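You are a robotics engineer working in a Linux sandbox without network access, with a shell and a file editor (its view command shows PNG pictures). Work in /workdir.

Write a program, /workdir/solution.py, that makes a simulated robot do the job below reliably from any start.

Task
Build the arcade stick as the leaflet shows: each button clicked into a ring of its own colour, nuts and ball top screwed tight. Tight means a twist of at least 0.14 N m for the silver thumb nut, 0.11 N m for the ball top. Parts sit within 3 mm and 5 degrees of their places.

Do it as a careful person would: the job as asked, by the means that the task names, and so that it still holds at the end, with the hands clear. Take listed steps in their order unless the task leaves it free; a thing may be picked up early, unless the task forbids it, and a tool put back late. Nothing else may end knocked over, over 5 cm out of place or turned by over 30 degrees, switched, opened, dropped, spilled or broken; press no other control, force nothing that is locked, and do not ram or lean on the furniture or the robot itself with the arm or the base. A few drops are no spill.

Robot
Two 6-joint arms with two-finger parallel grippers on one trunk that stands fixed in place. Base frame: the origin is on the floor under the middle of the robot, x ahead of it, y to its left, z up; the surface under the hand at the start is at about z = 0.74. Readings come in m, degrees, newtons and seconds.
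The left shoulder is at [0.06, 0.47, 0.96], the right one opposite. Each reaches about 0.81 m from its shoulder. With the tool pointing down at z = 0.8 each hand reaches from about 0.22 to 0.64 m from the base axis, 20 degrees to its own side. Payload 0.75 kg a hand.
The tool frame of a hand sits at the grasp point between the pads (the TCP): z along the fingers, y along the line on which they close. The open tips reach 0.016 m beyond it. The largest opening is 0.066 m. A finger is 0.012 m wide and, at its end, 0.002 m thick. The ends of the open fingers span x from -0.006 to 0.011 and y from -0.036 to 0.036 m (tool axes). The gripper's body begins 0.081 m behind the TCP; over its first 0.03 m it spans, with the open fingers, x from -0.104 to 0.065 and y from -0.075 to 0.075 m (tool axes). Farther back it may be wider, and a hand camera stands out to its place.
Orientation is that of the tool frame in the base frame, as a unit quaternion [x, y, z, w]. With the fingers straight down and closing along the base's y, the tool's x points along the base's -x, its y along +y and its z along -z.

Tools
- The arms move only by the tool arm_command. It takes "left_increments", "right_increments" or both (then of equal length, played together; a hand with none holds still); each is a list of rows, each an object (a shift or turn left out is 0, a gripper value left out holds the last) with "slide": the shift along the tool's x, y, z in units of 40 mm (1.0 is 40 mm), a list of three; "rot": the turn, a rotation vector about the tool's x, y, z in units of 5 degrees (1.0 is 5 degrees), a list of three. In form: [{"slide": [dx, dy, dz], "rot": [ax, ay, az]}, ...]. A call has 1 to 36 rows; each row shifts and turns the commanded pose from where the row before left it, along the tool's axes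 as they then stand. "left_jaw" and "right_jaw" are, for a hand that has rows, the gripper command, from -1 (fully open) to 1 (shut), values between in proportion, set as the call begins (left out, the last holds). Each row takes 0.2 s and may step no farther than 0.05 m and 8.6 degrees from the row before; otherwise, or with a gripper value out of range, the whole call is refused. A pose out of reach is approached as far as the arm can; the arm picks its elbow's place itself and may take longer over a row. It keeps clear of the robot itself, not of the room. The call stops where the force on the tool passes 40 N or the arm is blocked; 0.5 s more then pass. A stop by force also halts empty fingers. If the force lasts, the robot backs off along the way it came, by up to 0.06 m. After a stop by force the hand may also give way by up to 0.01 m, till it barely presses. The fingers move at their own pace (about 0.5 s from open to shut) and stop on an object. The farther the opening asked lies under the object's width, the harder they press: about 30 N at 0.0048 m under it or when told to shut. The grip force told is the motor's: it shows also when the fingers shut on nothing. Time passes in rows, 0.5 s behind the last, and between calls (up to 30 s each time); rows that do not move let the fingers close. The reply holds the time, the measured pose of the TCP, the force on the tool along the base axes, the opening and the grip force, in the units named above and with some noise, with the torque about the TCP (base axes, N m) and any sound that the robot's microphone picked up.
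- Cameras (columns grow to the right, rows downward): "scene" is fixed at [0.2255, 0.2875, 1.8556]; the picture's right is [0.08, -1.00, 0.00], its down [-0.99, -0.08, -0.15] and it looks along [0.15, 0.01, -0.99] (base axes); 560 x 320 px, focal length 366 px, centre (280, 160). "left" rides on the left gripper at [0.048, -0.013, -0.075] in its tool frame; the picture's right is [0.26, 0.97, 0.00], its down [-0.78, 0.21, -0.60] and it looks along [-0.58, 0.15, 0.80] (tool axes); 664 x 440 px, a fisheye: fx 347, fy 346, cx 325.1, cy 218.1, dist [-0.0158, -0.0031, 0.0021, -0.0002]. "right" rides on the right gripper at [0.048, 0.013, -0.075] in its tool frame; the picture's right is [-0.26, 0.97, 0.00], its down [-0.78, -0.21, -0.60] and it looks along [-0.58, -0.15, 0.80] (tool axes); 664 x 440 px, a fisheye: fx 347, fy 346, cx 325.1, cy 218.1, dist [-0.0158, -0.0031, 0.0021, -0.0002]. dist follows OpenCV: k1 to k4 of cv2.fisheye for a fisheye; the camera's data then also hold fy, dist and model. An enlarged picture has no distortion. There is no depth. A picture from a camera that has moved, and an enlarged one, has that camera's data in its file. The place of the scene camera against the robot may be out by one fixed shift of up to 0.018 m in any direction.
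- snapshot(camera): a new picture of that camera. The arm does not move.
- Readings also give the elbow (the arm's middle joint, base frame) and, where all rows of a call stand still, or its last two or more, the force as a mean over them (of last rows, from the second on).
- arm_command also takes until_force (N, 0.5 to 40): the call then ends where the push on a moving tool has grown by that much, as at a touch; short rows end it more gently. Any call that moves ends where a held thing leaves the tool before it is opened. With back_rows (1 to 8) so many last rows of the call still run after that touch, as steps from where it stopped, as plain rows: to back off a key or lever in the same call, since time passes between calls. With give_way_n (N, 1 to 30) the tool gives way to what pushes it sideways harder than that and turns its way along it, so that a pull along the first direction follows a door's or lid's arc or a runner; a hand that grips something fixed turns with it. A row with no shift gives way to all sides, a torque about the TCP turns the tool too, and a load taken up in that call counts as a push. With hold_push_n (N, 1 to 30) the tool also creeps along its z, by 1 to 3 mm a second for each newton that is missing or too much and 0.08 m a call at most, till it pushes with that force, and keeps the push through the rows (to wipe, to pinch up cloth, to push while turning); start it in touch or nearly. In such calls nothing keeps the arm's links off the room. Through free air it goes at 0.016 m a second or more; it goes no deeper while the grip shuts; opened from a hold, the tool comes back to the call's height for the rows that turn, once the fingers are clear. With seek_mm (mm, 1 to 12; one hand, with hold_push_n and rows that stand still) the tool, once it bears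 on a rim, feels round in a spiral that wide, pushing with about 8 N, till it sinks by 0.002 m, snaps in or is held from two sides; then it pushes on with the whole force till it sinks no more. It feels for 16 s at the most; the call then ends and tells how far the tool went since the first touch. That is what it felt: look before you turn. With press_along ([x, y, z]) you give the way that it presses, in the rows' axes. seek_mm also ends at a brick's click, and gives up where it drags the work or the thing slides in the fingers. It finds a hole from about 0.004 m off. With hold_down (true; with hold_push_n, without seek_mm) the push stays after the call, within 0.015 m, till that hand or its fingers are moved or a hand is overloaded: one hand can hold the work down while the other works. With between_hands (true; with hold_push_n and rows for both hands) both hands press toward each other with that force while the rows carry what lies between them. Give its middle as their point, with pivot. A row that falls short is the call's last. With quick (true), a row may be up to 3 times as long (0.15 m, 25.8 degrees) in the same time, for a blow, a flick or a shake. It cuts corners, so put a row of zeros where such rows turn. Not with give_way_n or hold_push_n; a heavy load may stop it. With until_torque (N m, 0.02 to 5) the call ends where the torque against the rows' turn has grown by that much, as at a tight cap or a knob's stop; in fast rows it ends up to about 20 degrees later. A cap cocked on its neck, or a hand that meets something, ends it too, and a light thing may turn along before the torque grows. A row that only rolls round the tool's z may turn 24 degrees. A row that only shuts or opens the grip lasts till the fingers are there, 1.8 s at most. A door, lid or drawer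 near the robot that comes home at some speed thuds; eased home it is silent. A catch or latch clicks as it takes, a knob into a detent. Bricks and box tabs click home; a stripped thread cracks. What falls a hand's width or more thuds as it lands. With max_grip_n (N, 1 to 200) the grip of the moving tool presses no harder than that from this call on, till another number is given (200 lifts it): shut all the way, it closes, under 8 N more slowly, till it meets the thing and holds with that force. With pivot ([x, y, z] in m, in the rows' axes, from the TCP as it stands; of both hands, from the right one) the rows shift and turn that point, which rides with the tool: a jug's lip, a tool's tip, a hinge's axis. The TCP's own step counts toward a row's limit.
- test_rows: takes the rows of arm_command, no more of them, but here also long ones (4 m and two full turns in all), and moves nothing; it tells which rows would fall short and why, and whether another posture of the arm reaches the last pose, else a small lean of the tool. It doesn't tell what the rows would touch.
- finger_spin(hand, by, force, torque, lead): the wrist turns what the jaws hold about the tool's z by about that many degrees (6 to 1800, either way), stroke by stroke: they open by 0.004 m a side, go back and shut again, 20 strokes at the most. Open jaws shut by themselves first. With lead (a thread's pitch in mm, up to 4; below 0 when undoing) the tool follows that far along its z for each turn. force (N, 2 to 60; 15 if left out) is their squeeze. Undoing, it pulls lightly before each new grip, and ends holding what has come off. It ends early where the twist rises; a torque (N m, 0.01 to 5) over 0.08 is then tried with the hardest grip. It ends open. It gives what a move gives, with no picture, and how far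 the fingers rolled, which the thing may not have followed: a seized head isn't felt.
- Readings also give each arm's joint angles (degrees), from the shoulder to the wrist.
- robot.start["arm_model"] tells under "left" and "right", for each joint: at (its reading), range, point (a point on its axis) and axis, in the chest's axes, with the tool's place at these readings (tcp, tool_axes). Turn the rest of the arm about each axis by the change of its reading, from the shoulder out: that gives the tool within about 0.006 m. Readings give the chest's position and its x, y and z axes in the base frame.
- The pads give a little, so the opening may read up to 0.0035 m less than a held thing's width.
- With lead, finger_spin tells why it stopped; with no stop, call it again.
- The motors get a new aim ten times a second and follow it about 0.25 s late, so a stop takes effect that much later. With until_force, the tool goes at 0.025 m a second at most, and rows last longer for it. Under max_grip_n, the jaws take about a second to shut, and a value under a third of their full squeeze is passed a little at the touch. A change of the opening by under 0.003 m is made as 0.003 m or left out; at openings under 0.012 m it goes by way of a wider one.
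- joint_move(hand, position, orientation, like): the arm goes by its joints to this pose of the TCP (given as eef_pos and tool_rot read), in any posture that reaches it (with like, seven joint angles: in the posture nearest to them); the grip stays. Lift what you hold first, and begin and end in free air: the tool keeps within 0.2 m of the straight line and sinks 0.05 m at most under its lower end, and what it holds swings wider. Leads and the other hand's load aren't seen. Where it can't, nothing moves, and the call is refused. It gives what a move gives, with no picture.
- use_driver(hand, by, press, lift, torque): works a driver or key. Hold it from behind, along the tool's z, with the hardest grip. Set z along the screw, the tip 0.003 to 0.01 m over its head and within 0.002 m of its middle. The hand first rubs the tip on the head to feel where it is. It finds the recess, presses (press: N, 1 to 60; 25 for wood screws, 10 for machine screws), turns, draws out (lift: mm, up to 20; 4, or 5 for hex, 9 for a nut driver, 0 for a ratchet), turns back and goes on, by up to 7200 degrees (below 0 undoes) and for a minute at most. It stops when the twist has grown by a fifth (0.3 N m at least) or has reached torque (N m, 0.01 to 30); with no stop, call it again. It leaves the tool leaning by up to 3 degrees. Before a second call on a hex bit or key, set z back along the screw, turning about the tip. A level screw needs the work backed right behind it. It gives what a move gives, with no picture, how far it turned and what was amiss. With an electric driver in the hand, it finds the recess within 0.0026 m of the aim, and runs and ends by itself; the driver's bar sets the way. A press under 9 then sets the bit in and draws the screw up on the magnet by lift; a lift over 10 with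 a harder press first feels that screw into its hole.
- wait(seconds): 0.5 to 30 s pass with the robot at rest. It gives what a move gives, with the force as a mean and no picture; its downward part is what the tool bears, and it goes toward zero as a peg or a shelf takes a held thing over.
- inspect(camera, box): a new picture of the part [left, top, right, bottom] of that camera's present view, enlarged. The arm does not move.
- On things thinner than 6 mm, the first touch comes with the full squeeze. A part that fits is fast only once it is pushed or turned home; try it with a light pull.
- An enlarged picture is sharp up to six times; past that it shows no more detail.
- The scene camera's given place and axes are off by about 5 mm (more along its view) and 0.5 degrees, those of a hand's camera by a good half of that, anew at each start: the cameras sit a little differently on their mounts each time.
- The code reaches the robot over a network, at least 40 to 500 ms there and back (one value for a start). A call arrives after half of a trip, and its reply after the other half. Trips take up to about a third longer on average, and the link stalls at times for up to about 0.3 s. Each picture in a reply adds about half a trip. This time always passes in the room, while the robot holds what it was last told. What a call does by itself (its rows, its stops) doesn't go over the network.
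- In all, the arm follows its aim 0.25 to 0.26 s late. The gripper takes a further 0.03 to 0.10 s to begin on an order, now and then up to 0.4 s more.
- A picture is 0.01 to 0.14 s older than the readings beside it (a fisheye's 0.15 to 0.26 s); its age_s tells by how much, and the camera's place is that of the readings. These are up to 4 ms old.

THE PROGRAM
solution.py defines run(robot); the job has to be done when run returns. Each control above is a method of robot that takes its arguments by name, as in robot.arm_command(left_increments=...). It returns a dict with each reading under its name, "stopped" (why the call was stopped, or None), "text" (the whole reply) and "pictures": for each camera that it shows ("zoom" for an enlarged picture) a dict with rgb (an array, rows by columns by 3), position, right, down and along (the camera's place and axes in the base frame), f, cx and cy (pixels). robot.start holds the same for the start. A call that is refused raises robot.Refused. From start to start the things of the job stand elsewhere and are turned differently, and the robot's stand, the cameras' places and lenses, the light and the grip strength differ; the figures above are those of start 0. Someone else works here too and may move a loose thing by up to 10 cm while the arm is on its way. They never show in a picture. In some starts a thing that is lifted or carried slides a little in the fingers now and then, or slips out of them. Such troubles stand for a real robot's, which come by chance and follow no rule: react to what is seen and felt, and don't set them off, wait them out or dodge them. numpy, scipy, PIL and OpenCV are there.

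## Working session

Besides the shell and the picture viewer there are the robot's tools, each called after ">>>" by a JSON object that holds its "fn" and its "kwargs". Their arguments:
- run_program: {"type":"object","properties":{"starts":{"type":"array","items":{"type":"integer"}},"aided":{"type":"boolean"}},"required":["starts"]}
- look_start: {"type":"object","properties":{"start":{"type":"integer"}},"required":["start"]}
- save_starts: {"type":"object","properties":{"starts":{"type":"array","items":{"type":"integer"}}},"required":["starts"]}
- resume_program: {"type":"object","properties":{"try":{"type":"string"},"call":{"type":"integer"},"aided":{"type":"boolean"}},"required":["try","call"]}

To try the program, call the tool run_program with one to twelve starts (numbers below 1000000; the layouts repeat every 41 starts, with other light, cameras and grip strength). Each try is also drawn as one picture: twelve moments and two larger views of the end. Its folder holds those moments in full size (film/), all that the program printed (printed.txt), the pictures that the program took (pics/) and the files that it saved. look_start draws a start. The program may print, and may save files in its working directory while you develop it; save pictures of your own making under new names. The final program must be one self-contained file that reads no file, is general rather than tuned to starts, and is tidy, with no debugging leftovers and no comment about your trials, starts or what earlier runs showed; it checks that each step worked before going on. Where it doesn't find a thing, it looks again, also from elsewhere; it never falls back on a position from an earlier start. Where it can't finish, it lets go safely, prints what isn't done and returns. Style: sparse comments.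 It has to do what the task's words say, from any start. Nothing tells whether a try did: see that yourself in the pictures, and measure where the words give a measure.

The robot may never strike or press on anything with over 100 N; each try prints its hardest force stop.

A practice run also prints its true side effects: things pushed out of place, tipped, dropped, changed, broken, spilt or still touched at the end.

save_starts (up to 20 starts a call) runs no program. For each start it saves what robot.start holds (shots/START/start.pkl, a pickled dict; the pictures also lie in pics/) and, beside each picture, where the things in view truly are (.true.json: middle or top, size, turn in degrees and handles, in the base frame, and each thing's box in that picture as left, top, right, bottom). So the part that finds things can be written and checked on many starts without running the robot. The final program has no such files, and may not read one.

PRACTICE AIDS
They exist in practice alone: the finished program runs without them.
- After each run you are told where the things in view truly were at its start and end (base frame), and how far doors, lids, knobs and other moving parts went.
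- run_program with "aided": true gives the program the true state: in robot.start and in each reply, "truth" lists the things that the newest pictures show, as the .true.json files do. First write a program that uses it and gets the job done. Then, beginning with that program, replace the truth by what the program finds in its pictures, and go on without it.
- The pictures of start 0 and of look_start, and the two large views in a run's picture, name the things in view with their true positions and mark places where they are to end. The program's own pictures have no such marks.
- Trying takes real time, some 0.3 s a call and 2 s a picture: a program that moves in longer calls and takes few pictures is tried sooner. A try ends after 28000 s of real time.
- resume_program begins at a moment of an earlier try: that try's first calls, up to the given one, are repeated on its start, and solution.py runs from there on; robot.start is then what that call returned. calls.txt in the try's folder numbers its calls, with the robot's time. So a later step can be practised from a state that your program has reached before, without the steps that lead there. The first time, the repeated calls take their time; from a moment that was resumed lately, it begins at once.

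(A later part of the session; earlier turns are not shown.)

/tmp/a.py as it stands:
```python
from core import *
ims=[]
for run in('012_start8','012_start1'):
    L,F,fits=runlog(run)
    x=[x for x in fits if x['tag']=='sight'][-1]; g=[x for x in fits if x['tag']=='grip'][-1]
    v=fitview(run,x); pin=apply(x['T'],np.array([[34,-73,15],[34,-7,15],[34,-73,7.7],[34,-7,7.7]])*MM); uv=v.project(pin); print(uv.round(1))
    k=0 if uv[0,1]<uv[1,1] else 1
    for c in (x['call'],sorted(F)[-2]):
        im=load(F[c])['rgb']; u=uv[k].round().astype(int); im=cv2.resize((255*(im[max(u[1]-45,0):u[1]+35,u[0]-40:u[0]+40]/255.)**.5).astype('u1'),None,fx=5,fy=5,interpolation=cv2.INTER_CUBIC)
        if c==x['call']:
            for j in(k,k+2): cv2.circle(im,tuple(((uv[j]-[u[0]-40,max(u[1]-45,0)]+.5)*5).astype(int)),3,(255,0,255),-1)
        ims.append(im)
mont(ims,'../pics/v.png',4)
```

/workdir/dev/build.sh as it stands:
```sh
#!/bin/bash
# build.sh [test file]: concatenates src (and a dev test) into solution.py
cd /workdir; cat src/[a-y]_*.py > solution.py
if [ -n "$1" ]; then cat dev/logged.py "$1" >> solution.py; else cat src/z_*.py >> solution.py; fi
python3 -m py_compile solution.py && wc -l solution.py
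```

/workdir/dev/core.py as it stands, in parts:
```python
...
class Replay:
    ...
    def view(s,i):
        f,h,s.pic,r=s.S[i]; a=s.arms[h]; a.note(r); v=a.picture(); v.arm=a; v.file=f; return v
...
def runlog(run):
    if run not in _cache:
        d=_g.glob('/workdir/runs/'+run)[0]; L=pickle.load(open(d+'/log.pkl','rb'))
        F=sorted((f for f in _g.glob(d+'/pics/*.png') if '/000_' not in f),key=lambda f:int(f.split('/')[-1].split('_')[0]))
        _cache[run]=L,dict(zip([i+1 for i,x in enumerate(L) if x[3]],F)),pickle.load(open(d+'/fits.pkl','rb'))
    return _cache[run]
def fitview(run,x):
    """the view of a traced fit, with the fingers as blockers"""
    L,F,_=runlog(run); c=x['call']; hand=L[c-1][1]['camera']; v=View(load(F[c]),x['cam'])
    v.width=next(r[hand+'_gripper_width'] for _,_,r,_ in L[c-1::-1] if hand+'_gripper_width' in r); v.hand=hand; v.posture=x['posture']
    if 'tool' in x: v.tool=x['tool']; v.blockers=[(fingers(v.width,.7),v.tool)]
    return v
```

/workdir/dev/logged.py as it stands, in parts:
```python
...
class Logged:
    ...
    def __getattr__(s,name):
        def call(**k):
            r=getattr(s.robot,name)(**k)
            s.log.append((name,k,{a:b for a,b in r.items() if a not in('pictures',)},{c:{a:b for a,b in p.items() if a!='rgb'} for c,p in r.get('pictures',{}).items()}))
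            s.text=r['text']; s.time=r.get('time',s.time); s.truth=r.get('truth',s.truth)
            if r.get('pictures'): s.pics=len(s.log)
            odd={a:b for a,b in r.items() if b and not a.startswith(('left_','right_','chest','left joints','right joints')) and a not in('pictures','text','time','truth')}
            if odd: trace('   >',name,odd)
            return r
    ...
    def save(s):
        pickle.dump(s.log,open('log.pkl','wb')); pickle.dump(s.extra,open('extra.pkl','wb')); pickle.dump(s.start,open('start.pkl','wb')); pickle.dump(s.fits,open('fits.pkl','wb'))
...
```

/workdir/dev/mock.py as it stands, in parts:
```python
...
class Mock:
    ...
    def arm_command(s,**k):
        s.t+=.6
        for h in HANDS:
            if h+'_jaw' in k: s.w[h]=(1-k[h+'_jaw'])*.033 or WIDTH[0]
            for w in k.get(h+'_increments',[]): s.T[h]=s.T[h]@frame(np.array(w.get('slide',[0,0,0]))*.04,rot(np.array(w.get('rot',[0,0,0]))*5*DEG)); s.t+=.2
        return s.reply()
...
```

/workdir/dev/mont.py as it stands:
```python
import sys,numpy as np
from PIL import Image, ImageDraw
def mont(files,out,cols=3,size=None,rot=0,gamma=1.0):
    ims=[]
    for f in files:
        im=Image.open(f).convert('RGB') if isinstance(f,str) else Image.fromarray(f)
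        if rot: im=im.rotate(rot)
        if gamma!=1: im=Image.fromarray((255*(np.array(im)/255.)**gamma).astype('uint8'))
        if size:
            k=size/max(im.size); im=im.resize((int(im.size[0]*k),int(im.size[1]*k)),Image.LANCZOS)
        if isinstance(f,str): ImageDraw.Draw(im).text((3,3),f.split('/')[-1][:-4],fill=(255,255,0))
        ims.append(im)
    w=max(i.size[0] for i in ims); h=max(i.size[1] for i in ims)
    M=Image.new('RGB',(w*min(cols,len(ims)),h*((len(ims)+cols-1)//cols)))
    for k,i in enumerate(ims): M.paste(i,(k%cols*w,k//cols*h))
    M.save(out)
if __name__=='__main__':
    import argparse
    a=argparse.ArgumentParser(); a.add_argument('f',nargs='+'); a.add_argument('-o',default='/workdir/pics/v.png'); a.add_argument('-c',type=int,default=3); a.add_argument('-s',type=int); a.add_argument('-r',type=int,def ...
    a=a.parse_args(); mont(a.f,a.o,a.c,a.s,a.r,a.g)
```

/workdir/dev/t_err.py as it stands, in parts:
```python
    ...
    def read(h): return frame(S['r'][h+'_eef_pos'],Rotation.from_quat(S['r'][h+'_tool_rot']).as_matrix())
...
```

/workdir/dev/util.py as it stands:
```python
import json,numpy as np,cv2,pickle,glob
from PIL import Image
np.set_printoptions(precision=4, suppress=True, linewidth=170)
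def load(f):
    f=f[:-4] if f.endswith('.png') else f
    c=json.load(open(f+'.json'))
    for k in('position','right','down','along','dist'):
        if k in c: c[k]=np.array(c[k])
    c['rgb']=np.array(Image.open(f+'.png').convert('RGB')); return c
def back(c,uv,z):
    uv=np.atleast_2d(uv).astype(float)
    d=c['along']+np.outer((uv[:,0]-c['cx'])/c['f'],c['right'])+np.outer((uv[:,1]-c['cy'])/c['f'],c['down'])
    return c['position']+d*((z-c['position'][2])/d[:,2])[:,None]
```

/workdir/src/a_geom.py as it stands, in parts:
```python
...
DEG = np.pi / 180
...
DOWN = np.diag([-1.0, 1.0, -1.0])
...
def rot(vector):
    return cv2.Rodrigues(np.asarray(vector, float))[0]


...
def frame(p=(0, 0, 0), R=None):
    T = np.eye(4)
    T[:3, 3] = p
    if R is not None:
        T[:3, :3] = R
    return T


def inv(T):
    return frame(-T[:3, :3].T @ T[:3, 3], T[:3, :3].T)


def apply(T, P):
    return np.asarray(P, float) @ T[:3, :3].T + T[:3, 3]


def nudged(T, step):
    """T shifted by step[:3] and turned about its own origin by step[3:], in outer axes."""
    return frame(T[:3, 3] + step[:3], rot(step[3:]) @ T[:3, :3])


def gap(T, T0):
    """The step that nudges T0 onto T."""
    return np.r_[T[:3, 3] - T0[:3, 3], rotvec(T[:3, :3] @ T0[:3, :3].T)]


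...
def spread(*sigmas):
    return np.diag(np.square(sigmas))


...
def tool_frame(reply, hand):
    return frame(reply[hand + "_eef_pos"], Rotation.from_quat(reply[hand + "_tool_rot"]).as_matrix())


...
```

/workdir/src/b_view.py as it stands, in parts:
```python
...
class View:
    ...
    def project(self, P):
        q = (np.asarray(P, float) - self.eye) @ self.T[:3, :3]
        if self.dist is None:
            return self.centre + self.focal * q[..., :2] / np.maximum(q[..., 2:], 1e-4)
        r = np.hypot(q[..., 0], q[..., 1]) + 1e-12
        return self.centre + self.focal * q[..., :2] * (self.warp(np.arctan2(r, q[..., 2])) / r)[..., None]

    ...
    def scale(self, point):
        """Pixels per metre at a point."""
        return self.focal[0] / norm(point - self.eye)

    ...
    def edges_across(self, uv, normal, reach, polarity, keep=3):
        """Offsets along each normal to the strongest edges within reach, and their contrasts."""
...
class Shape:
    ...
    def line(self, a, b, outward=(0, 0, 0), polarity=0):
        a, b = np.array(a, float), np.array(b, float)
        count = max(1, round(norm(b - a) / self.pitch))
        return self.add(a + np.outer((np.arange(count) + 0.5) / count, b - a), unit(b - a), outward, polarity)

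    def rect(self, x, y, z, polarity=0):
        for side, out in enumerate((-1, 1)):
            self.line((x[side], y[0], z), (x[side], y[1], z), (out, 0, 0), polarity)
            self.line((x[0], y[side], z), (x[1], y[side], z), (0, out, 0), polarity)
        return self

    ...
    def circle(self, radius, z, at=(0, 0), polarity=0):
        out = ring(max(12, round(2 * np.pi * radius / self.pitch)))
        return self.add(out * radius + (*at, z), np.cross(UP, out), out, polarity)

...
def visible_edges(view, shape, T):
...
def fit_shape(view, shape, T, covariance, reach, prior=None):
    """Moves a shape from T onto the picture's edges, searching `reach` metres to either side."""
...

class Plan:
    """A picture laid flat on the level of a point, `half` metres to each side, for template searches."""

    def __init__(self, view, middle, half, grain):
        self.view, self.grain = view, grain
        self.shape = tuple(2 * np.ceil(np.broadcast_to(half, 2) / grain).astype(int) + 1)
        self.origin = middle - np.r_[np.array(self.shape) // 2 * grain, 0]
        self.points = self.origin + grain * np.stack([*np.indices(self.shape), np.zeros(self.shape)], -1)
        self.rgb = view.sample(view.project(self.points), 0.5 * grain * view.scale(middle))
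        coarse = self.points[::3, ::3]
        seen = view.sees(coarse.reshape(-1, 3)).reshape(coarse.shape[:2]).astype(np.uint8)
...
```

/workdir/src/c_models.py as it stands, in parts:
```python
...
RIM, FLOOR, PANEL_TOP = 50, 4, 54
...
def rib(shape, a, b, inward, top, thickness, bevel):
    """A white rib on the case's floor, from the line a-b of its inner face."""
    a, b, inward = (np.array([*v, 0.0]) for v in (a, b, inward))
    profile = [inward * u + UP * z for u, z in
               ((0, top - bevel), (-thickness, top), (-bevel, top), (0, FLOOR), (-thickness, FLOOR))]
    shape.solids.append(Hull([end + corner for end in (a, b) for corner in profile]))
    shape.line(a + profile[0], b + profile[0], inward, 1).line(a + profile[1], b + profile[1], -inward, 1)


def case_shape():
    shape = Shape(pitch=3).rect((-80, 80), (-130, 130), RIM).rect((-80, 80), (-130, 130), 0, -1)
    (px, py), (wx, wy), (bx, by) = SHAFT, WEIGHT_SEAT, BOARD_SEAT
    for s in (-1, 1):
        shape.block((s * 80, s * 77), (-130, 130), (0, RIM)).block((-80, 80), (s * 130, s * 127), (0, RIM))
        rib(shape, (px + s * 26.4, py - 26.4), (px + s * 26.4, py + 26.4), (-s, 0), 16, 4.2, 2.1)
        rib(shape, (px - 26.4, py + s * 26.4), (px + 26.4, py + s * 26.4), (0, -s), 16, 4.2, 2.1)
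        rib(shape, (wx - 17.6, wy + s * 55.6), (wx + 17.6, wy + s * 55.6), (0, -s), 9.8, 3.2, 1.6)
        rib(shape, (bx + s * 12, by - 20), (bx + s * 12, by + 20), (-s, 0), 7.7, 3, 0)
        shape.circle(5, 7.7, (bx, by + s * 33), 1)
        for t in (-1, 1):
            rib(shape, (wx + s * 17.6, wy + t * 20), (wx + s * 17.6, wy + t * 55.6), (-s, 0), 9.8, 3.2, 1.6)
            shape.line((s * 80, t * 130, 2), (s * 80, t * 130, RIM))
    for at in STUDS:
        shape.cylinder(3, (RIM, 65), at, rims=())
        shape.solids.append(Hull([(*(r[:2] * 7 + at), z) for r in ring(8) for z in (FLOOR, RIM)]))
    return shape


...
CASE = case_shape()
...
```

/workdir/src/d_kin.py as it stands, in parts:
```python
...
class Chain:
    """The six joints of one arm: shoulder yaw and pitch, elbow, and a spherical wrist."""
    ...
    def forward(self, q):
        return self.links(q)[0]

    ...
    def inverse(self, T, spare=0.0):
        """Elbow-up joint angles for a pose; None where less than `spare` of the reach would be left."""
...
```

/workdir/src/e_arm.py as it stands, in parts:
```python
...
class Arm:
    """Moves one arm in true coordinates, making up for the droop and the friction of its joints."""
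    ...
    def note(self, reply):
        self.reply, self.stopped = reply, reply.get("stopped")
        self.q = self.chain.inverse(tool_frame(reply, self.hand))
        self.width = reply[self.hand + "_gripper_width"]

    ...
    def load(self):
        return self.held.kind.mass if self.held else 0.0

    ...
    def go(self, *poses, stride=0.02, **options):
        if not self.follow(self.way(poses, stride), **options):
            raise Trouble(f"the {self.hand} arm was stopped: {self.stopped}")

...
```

View /workdir/pics/v.png

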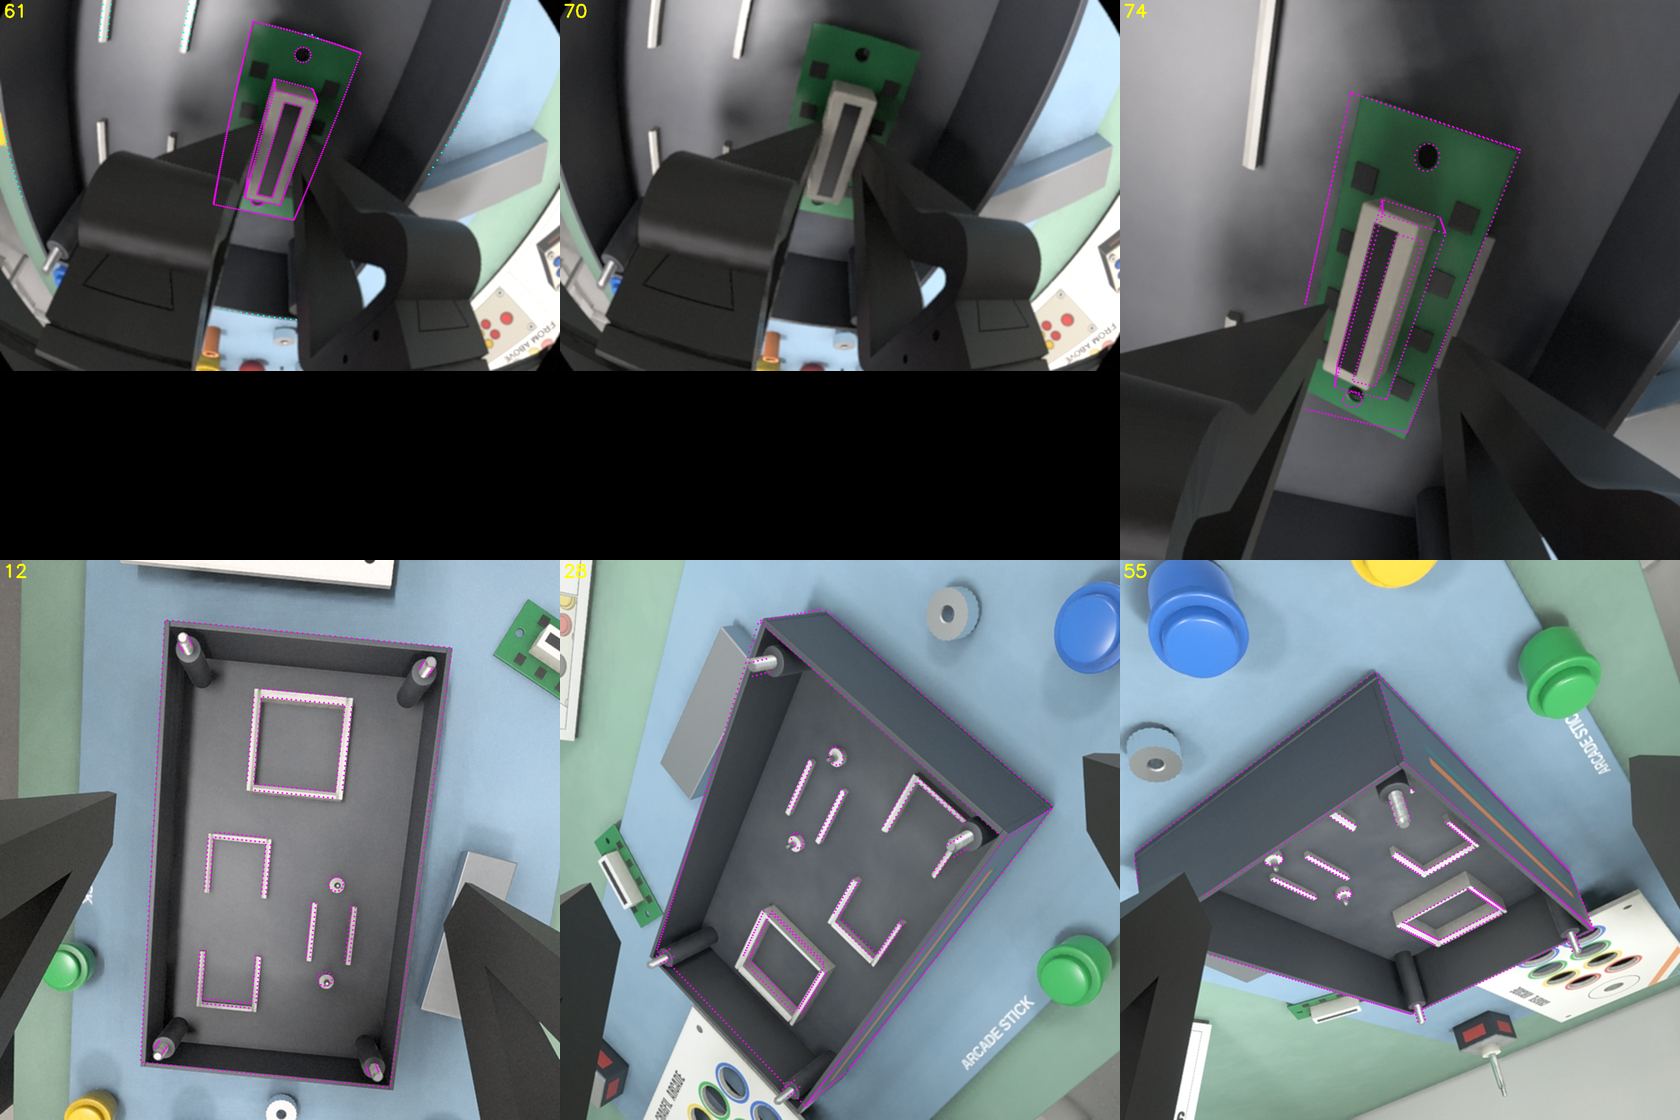

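```bash
cd /workdir; cat > dev/py <<'E'
#!/bin/bash
rm -f /workdir/pics/v.png; cd /workdir/dev; (echo "from core import *"; cat) > /workdir/dev/_tmp.py; python3 _tmp.py 2>&1 | cut -c1-${W:-170} | tail -${N:-60}
E
chmod +x dev/py; dev/py <<'E'
np.set_printoptions(precision=2,suppress=True,linewidth=170,formatter={'float':lambda x:'%5.2f'%x})
for run,a,b in(('012_start8',56,70),('012_start1',51,63)):
    L,F,_=runlog(run); st=pickle.load(open(f'../runs/{run}/start.pkl','rb')); ch=Chain(st,'left'); q=None
    for i,(n,k,r,p) in enumerate(L[:b]):
        if n!='arm_command': continue
        q1=ch.inverse(tool_frame(r,'left'))
        if i+1>=a:
            T=ch.forward(q)
            for w in k['left_increments']: T=T@frame(np.array(w.get('slide',[0,0,0]))*.04,rot(np.array(w.get('rot',[0,0,0]))*5*DEG))
            print(i+1,len(k['left_increments']),'cmd',(ch.inverse(T)-q)/DEG,'got',(q1-q)/DEG,(gap(ch.forward(q1),ch.forward(q))*U)[:3],r['left_wrist_force'])
        q=q1
E
```

```text
57 4 cmd [-0.13  1.54  0.91 -0.65 -1.24  0.63] got [ 0.02  1.47  1.12 -0.64 -1.51  0.74] [-2.20  5.00 -18.90] [0.5, 0.0, 0.6]
58 2 cmd [ 0.41 -1.36 -1.10  0.49  0.26 -0.46] got [ 0.02  0.07 -1.03  0.13  0.60 -0.25] [ 2.00 -3.00  4.20] [-1.2, 2.1, -1.0]
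59 1 cmd [-0.00  0.01  0.01  0.42  0.38 -0.14] got [-0.01 -0.01 -0.03  0.50  0.01 -0.55] [-1.00 -1.10  0.20] [1.0, -0.5, -1.1]
60 1 cmd [-0.00  0.02  0.01 -0.30  0.36  0.72] got [ 0.02 -0.06  0.08 -0.10  0.35  0.70] [-0.90  1.20  0.20] [-0.7, 1.4, -0.4]
62 2 cmd [-0.13  0.77  1.38 -0.65 -1.60 -0.22] got [-0.01  0.00  0.40 -0.17 -0.87 -0.38] [ 0.90 -0.20 -1.90] [0.4, -1.1, 0.7]
63 1 cmd [ 0.00  0.00  0.00  0.38  0.42  0.45] got [ 0.03  0.01  0.57 -0.38 -0.31  0.71] [-0.80  2.20 -2.70] [1.6, -0.7, 0.2]
64 1 cmd [ 0.00 -0.02 -0.01  0.45 -0.75 -0.85] got [-0.04  0.05 -0.01  0.72 -0.66 -0.58] [ 0.00 -2.90 -0.50] [1.6, -1.5, 0.2]
65 1 cmd [ 0.46 -1.29  0.16 -0.86  0.45  0.66] got [ 0.29 -0.03  0.28 -0.61  0.25  0.15] [-2.10  1.20 -0.90] [2.5, -3.5, -1.3]
66 1 cmd [-0.40 -0.25 -0.91 -0.04 -0.38  0.20] got [-0.14 -0.05 -0.37 -0.02 -0.04  0.02] [ 2.60 -0.90  2.20] [-0.3, 0.3, -1.8]
67 1 cmd [ 0.00  0.01  0.01  0.29  0.46  0.13] got [ 0.03 -0.04 -0.15  0.01  0.20  0.17] [-0.00 -0.40  1.10] [0.1, 0.0, -1.8]
68 1 cmd [-0.00  0.01  0.01 -0.15  0.26  0.02] got [-0.00  0.05 -0.17  0.01  0.25  0.14] [ 0.00 -0.00  0.40] [1.1, -1.7, -1.3]
69 7 cmd [-0.01  2.27  1.51  0.02 -1.87 -0.07] got [-0.01  0.02  1.07 -0.06 -1.31  0.10] [-1.00  1.30 -5.20] [-1.7, 2.1, 11.3]
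52 4 cmd [-0.44  1.65  0.89  0.34 -1.77 -0.87] got [-0.19  1.80  0.56 -0.03 -1.38 -0.65] [-3.00  3.10 -16.60] [0.9, 0.3, 0.3]
53 1 cmd [ 0.15 -1.20 -1.10  0.16  0.21  0.42] got [-0.05  0.01 -0.52  0.16  0.18  0.34] [ 2.50 -1.20  2.00] [-0.8, 0.0, -0.9]
55 1 cmd [-0.13 -0.10  1.15 -0.24 -0.97 -0.53] got [ 0.00 -0.07  0.69 -0.19 -1.17 -0.04] [-0.10  0.60 -2.30] [3.0, -1.0, -1.4]
56 1 cmd [ 0.00  0.00  0.00  0.70  0.11 -0.42] got [ 0.03  0.04  0.00  0.62  0.28 -0.60] [-1.80 -1.30 -0.30] [2.1, -0.7, -1.8]
57 1 cmd [ 0.00 -0.00 -0.01 -0.48 -0.39  0.57] got [ 0.01 -0.04  0.01 -0.24 -0.41  0.08] [ 1.60 -0.10  0.30] [1.7, -0.7, -0.5]
58 1 cmd [ 0.00  0.01  0.00 -0.03  0.41  0.20] got [ 0.03  0.00  0.07 -0.32 -0.05  0.88] [ 0.00  0.70 -0.30] [1.7, -0.6, -0.7]
59 1 cmd [ 0.00  0.00  0.00  0.45  0.06 -0.92] got [ 0.00 -0.09  0.09  0.43  0.39 -0.75] [-2.00 -0.40  0.40] [-0.1, 0.0, -0.7]
60 1 cmd [ 0.00 -0.01 -0.01 -0.46 -0.69  0.48] got [-0.03  0.06 -0.07 -0.22 -0.18 -0.06] [ 1.20  0.40 -0.20] [-0.6, -0.1, -0.6]
61 1 cmd [-0.00 -0.00 -0.00  0.32 -0.15  0.13] got [ 0.06 -0.07  0.07 -0.08 -0.76  0.27] [ 2.10 -1.20  0.30] [1.2, 0.1, -0.6]
62 7 cmd [ 0.03  2.26  0.90 -0.06 -1.77  0.03] got [-0.04  0.15  0.52  0.19 -1.35 -0.16] [ 0.60 -0.50 -3.30] [-3.9, 2.2, 17.1]
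```

```bash
cd /workdir; dev/py <<'E'
np.set_printoptions(precision=2,suppress=True,linewidth=170,formatter={'float':lambda x:'%5.2f'%x})
run='012_start8'
L,F,_=runlog(run); st=pickle.load(open(f'../runs/{run}/start.pkl','rb')); ch=Chain(st,'left')
R=[r for n,k,r,p in L[45:] if n=='arm_command']
print('idle right: pos sd',np.std([r['right_eef_pos'] for r in R[1:]],0)*1e3,'joints sd',np.std([r['right_joint angles'] for r in R[1:]],0))
# absolute command minus reading, in joint space, by tracking the command from call to call
cmd=None; mount=None
for i,(n,k,r,p) in enumerate(L):
    if n=='arm_command' and 'left_increments' in k:
        if cmd is None: cmd=tool_frame(st,'left')
        c0=ch.inverse(cmd)
        for w in k['left_increments']: cmd=cmd@frame(np.array(w.get('slide',[0,0,0]))*.04,rot(np.array(w.get('rot',[0,0,0]))*5*DEG))
        c=ch.inverse(cmd); q=ch.inverse(tool_frame(r,'left')); ja=np.array(r['left_joint angles'])[[0,1,3,4,5,6]]
        if 48<i<72: print(i+1,len(k['left_increments']),'dc',(c-c0)/DEG,'q-c',(q-c)/DEG,'ja-q',ja-q/DEG)
E
```

```text
idle right: pos sd [ 0.31  0.13  0.12] joints sd [ 0.04  0.07  0.00  0.07  0.00  0.03  0.00]
50 1 dc [ 0.00 -0.00 -0.00  0.55 -0.12 -0.53] q-c [-0.10 -0.24  0.62  1.02 -0.10 -0.43] ja-q [-0.03 -0.01 -0.05 -0.01  0.15  0.01]
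51 1 dc [-0.00  0.00  0.00 -0.53  0.38 -0.01] q-c [-0.03 -0.24  0.57  1.14 -0.41 -0.27] ja-q [ 0.00 -0.01 -0.10  0.11  0.08 -0.14]
52 3 dc [ 0.00  0.00  0.00  0.00  0.00  0.00] q-c [-0.06 -0.24  0.55  1.26 -0.46 -0.82] ja-q [ 0.04  0.08 -0.08 -0.01  0.13  0.01]
53 5 dc [ 0.02 -3.10 -0.35  0.02  2.41 -0.02] q-c [ 0.01  1.49  0.55  0.93 -0.39 -0.47] ja-q [ 0.04  0.06 -0.13 -0.00  0.15 -0.13]
55 22 dc [37.18  3.19 -6.58  1.73  4.19 -69.93] q-c [ 0.02 -0.59 -0.44  0.15  0.44 -0.14] ja-q [ 0.05  0.04 -0.06 -0.05  0.04 -0.03]
57 4 dc [-0.14  1.56  0.87 -0.66 -1.22  0.63] q-c [ 0.17 -0.67 -0.19  0.17  0.15 -0.03] ja-q [ 0.03  0.07 -0.18  0.09  0.24 -0.17]
58 2 dc [ 0.41 -1.37 -1.08  0.49  0.25 -0.47] q-c [-0.23  0.76 -0.13 -0.19  0.50  0.18] ja-q [ 0.02  0.00 -0.06  0.05  0.04 -0.21]
59 1 dc [ 0.00  0.02  0.01  0.42  0.38 -0.15] q-c [-0.24  0.73 -0.17 -0.11  0.13 -0.22] ja-q [ 0.03  0.02 -0.02 -0.05  0.03  0.04]
60 1 dc [ 0.00  0.02  0.01 -0.30  0.36  0.72] q-c [-0.22  0.65 -0.10  0.10  0.12 -0.23] ja-q [ 0.01  0.08 -0.20  0.05  0.19  0.03]
62 2 dc [-0.13  0.78  1.37 -0.65 -1.59 -0.22] q-c [-0.10 -0.12 -1.07  0.57  0.84 -0.40] ja-q [ 0.02  0.07 -0.10 -0.08  0.25  0.02]
63 1 dc [-0.00  0.00  0.00  0.39  0.42  0.44] q-c [-0.07 -0.11 -0.50 -0.20  0.12 -0.13] ja-q [-0.02  0.06 -0.17  0.00  0.16  0.01]
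64 1 dc [-0.00 -0.02 -0.01  0.45 -0.75 -0.85] q-c [-0.11 -0.04 -0.51  0.07  0.21  0.15] ja-q [ 0.03  0.02 -0.06 -0.12  0.12 -0.02]
65 1 dc [ 0.46 -1.30  0.16 -0.86  0.45  0.66] q-c [-0.27  1.22 -0.39  0.32  0.02 -0.36] ja-q [ 0.03  0.05 -0.14 -0.00  0.16 -0.07]
66 1 dc [-0.40 -0.26 -0.91 -0.04 -0.38  0.20] q-c [-0.02  1.43  0.15  0.33  0.35 -0.54] ja-q [ 0.07  0.00 -0.07 -0.08  0.11  0.11]
67 1 dc [-0.00  0.01  0.01  0.30  0.46  0.12] q-c [ 0.01  1.38 -0.00  0.04  0.09 -0.48] ja-q [ 0.04  0.04 -0.02  0.01  0.01  0.03]
68 1 dc [-0.00  0.01  0.01 -0.15  0.26  0.02] q-c [ 0.01  1.41 -0.18  0.20  0.08 -0.36] ja-q [ 0.04 -0.10  0.15 -0.00 -0.14 -0.01]
69 7 dc [-0.01  2.28  1.50  0.03 -1.87 -0.07] q-c [ 0.01 -0.85 -0.62  0.11  0.64 -0.19] ja-q [ 0.05 -0.02 -0.01  0.06  0.07 -0.10]
71 1 dc [ 0.41 -2.16  1.26  0.27 -0.33  0.46] q-c [-0.32  0.75 -0.81 -0.19  0.35 -0.51] ja-q [-0.03  0.04 -0.08  0.08  0.09 -0.13]
72 3 dc [ 0.00  0.00  0.00  0.00  0.00  0.00] q-c [-0.27  0.77 -0.83  0.20  0.34 -0.64] ja-q [ 0.02 -0.07  0.04 -0.10  0.10  0.09]
```

```bash
cd /workdir; cat > dev/t_stair.py <<'E'
def test(robot):
    a=Arm(robot,'left'); ch=a.chain; out=[]
    Arm(robot,'right').go(frame([.26,-.38,1.0],DOWN),stride=.04)
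    for p in([0.47,0.10,0.90],[0.36,0.40,0.90]):
        T=frame(p,DOWN); a.go(frame([p[0],p[1],.97],DOWN),stride=.04)
        a.note(robot.joint_move(hand='left',position=p,orientation=Rotation.from_matrix(DOWN).as_quat().tolist()))
        c=ch.inverse(T); rng=np.random.default_rng(0)
        steps=[np.array([.2,.35,-.35,.2,.2,.2])*s for s in [1]*7+[-1]*10+[1]*7]+[rng.normal(size=6)*[.4,1,.8,.4,.4,.4] for _ in range(12)]
        for d in steps:
            A=ch.forward(c); c=c+d*DEG; s=gap(ch.forward(c),A); R=A[:3,:3]
            rs=[robot.arm_command(left_increments=[{'slide':(s[:3]@R/.04).tolist(),'rot':(s[3:]@R/(5*DEG)).tolist()}]),robot.wait(seconds=.5),robot.wait(seconds=1.5)]
            out.append((c,[(r['time'],r['left_joint angles'],r['left_eef_pos']) for r in rs]))
        a.note(rs[-1])
    robot.extra['out']=out
E
sed -i "s/and a not in('pictures','text','time','truth')/and a not in('pictures','text','time','truth','arm_model')/" dev/logged.py; dev/build.sh dev/t_stair.py
```

```text
1333 solution.py
```

>>> {"fn": "run_program", "kwargs": {"starts": [8]}}

```text
start 8: the program ran to its end; ended at 329 s after 221 calls; force stops 0; side effects: none; picture: runs/013_start8/film.png
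truly, at the start (base frame, m): steel weight middle [0.544, 0.086, 0.756], turned -141.0 degrees; encoder board middle [0.563, 0.386, 0.755], turned 17.0 degrees; lever unit middle [0.493, 0.458, 0.794], turned -93.0 degrees; button panel middle [0.355, 0.428, 0.772], turned -90.0 degrees; dust washer middle [0.52, -0.072, 0.761], turned 90.0 degrees; shaft sleeve middle [0.42, -0.144, 0.762], turned 164.0 degrees; silver thumb nut middle [0.408, -0.036, 0.755], turned 2.0 degrees; silver thumb nut middle [0.486, -0.12, 0.755], turned -45.0 degrees; silver thumb nut middle [0.541, -0.217, 0.755], turned -169.0 degrees; silver thumb nut middle [0.549, -0.141, 0.755], turned -27.0 degrees; red arcade button middle [0.349, -0.13, 0.763], turned -8.0 degrees; red arcade button middle [0.353, -0.182, 0.763], turned -13.0 degrees; yellow arcade button middle [0.272, 0.064, 0.763], turned 80.0 degrees; yellow arcade button middle [0.423, -0.229, 0.763], turned -157.0 degrees; green arcade button middle [0.284, -0.254, 0.763], turned -156.0 degrees; green arcade button middle [0.528, -0.34, 0.756], turned 39.0 degrees
truly, at the end (base frame, m): steel weight middle [0.544, 0.086, 0.756], turned -141.0 degrees; encoder board middle [0.563, 0.386, 0.755], turned 17.0 degrees; lever unit middle [0.493, 0.458, 0.794], turned -93.0 degrees; button panel middle [0.355, 0.428, 0.772], turned -90.0 degrees; dust washer middle [0.52, -0.072, 0.761], turned 90.0 degrees; shaft sleeve middle [0.42, -0.144, 0.762], turned 164.0 degrees; silver thumb nut middle [0.408, -0.036, 0.755], turned 2.0 degrees; silver thumb nut middle [0.486, -0.12, 0.755], turned -45.0 degrees; silver thumb nut middle [0.541, -0.217, 0.755], turned -169.0 degrees; silver thumb nut middle [0.549, -0.141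, 0.755], turned -27.0 degrees; red arcade button middle [0.349, -0.13, 0.763], turned -8.0 degrees; red arcade button middle [0.353, -0.182, 0.763], turned -13.0 degrees; yellow arcade button middle [0.272, 0.064, 0.763], turned 80.0 degrees; yellow arcade button middle [0.423, -0.229, 0.763], turned -157.0 degrees; green arcade button middle [0.284, -0.254, 0.763], turned -156.0 degrees; green arcade button middle [0.528, -0.34, 0.756], turned 39.0 degrees
real 208 s, sim 329 s
```

```bash
cd /workdir; dev/py <<'E'
out=pickle.load(open('../runs/013_start8/extra.pkl','rb'))['out']
C=np.array([c for c,_ in out])/DEG; Q=np.array([[np.array(x[1])[[0,1,3,4,5,6]] for x in r] for _,r in out])
im=np.full((900,1400,3),255,'u1')
for half in(0,1):
  for j in range(6):
    s=slice(36*half,36*half+36); c=C[s,j]; q=Q[s,:,j]; c0=c.mean(); k=130/max(np.ptp(c),np.ptp(q))
    X=lambda i:int(half*700+20+i*18.5); Y=lambda v:int(j*150+75-(v-c0)*k)
    for i in range(36):
        cv2.line(im,(X(i),Y(c[i])),(X(i+1),Y(c[i])),(0,0,0),1)
        for t,col in enumerate([(255,0,0),(0,160,0),(0,0,255)]): cv2.circle(im,(X(i+.2+.3*t),Y(q[i,t])),2,col,-1)
    cv2.putText(im,'J%d %.2f deg/50px'%(j+1,50/k),(half*700+500,j*150+14),0,.45,(0,0,0))
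Image.fromarray(im).save('../pics/v.png')
print([x[0] for x in out[3][1]],out[4][1][0][0])
E
ls pics/v.png
```

```text
[19.7, 20.9, 23.2] 24.2
pics/v.png
```

View /workdir/pics/v.png

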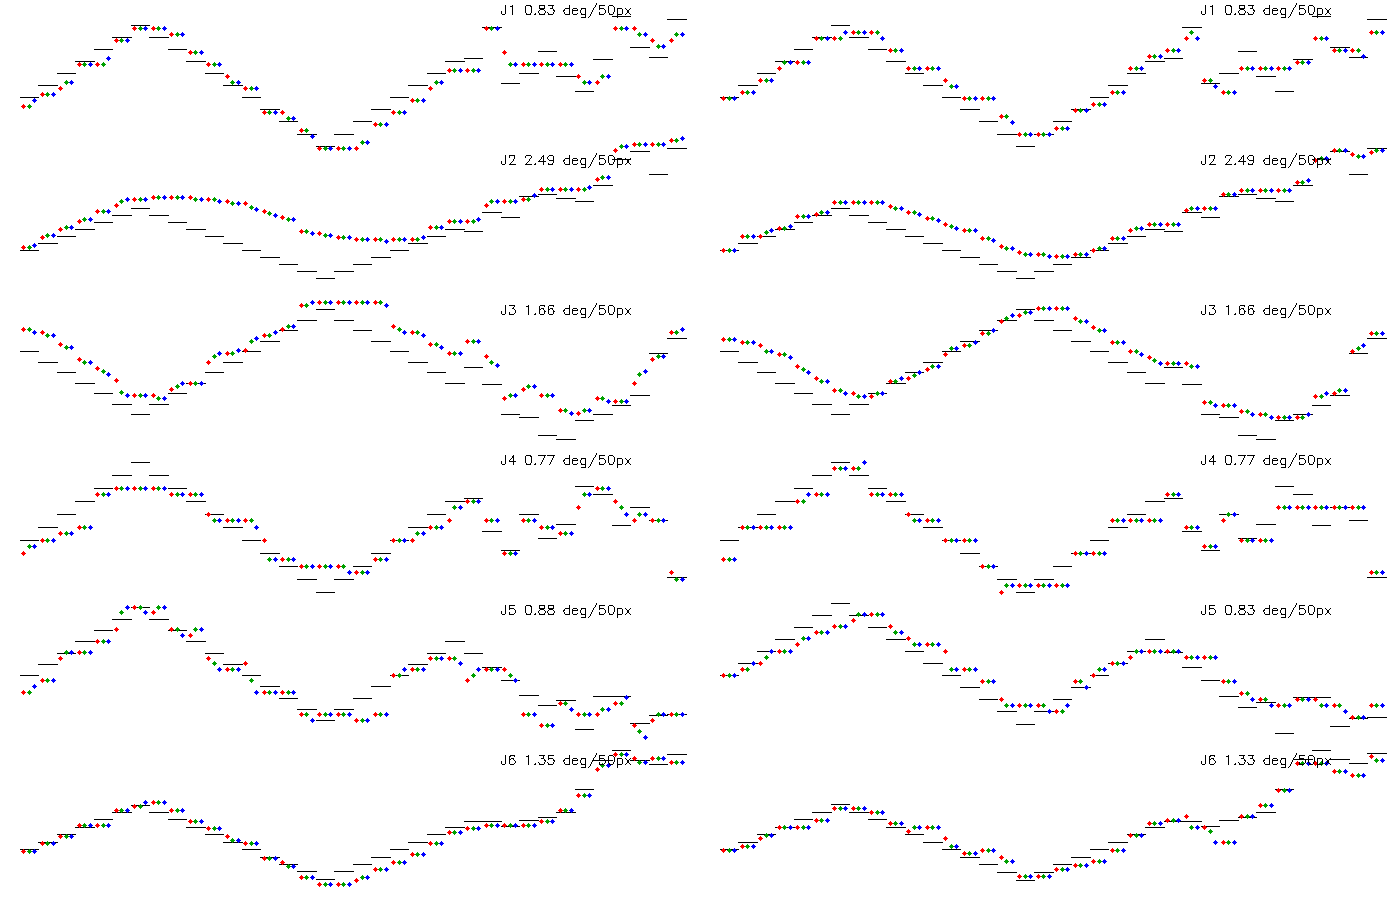

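```bash
cd /workdir; tail -n +2 /tmp/a.py | dev/py; ls pics/v.png
```

```text
[[314.4 222. ]
 [367.4  58.1]
 [315.1 211.3]
 [365.2  54.4]]
[[292.1 223.4]
 [340.1  46.3]
 [293.3 212. ]
 [338.9  43.1]]
pics/v.png
```

View /workdir/pics/v.png

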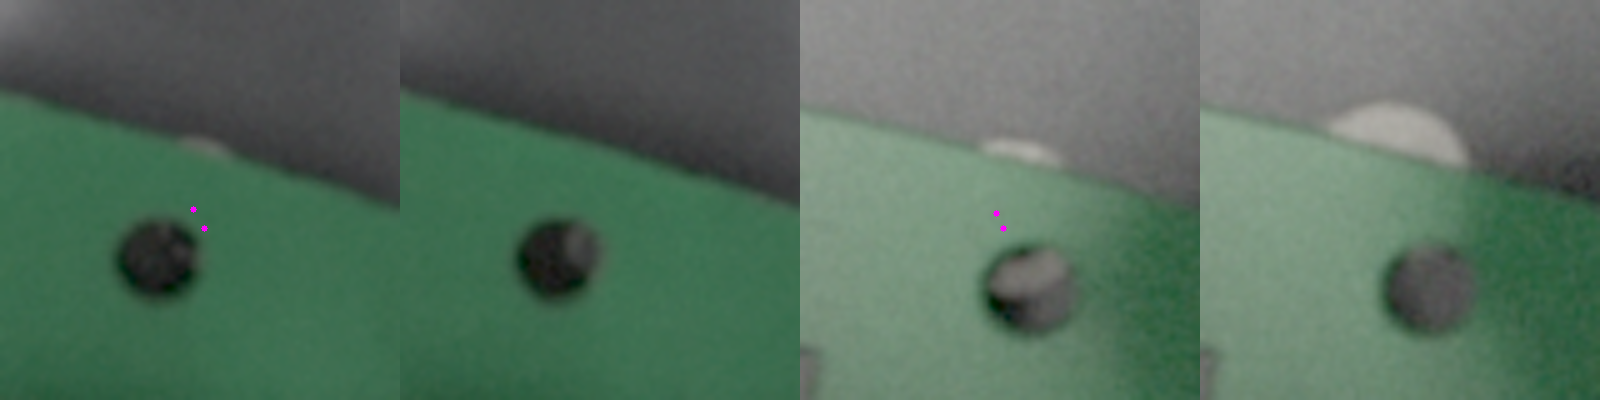

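```bash
cd /workdir; python3 - <<'E'
p='src/c_models.py'; s=open(p).read()
s=s.replace("""    shape.line(a + profile[0], b + profile[0], inward, 1).line(a + profile[1], b + profile[1], -inward, 1)
""","""    for corner, outward in ((0, inward), (1, -inward), (3, inward), (4, -inward)):
        shape.line(a + profile[corner], b + profile[corner], outward, 1)
""")
s=s.replace("""rect((-80, 80), (-130, 130), 0, -1)
""","""rect((-80, 80), (-130, 130), 0, -1)
    shape.rect((-77, 77), (-127, 127), RIM).rect((-77, 77), (-127, 127), FLOOR, 1)
""")
open(p,'w').write(s)
p='src/b_view.py'; s=open(p).read()
s=s.replace('''

class Plan:''','''

def best_fit(view, shape, starts, covariance, reach, good=0.7, tries=8):
    """The best fit from any of the starts, shaken out of near misses along its least certain directions."""
    def merit(fit):
        return fit.score * np.sqrt(fit.count)

    best, prior = max(((fit_shape(view, shape, T, covariance, reach), T) for T in starts), key=lambda f: merit(f[0]))
    random, points = np.random.default_rng(0), shape.samples[::7, :3]
    for _ in range(tries if len(points) else 0):
        if best.score > good or not best.count:
            break
        step = np.linalg.cholesky(np.linalg.inv(best.information + np.linalg.inv(covariance))) @ random.normal(size=6)
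        moves = view.project(apply(nudged(best.T, step), points)) - view.project(apply(best.T, points))
        size = np.sqrt(np.mean(moves ** 2) * 2) / view.scale(best.T[:3, 3])
        shaken = nudged(best.T, step * min(reach, 0.004) * 0.75 / size)
        best = max(best, fit_shape(view, shape, shaken, covariance, min(reach, 0.004), prior), key=merit)
    return best


class Plan:''')
open(p,'w').write(s)
E
cat >> dev/core.py <<'E'
def resid(view,shape,T,k=1.5,reach=4):
    """edge samples coloured: green found, red off (drawn with their offset x5), blue no contrast"""
    im=cv2.resize((255*(view.rgb/255.)**.7).astype('u1'),None,fx=k,fy=k,interpolation=cv2.INTER_CUBIC)
    _,uv,n,pol=visible_edges(view,shape,T); off,con=view.edges_across(uv,n,reach,pol)
    j=(np.clip((con-.06)/.35,0,1)/(1+(off/1.5)**2)**2).argmax(1); o=off[np.arange(len(j)),j]; c=con[np.arange(len(j)),j]
    P=lambda u:tuple(np.round(((u+.5)*k-.5)*16).astype(int))
    for u,m,a,b in zip(uv,n,o,c):
        col=(0,90,255) if b<.12 else (0,255,0) if abs(a)<.5 else (255,0,0)
        cv2.circle(im,P(u),20,col,-1,cv2.LINE_AA,4)
        if b>=.12: cv2.line(im,P(u),P(u+5*a*m),col,1,cv2.LINE_AA,4)
    return im
E
dev/py <<'E'
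ims=[]
for run,c in(('012_start0',14),('012_start8',30)):
    x=next(x for x in runlog(run)[2] if x['call']==c); v=fitview(run,x)
    f=best_fit(v,CASE,[x['T']],spread(.02,.02,.02,.07,.07,.1),.005,tries=16); print(f.score,f.count); ims.append(resid(v,CASE,f.T,1.3))
mont(ims,'../pics/v.png',2)
E
ls pics/v.png
```

```text
0.6797277635792414 1374
0.445642334043921 1236
pics/v.png
```

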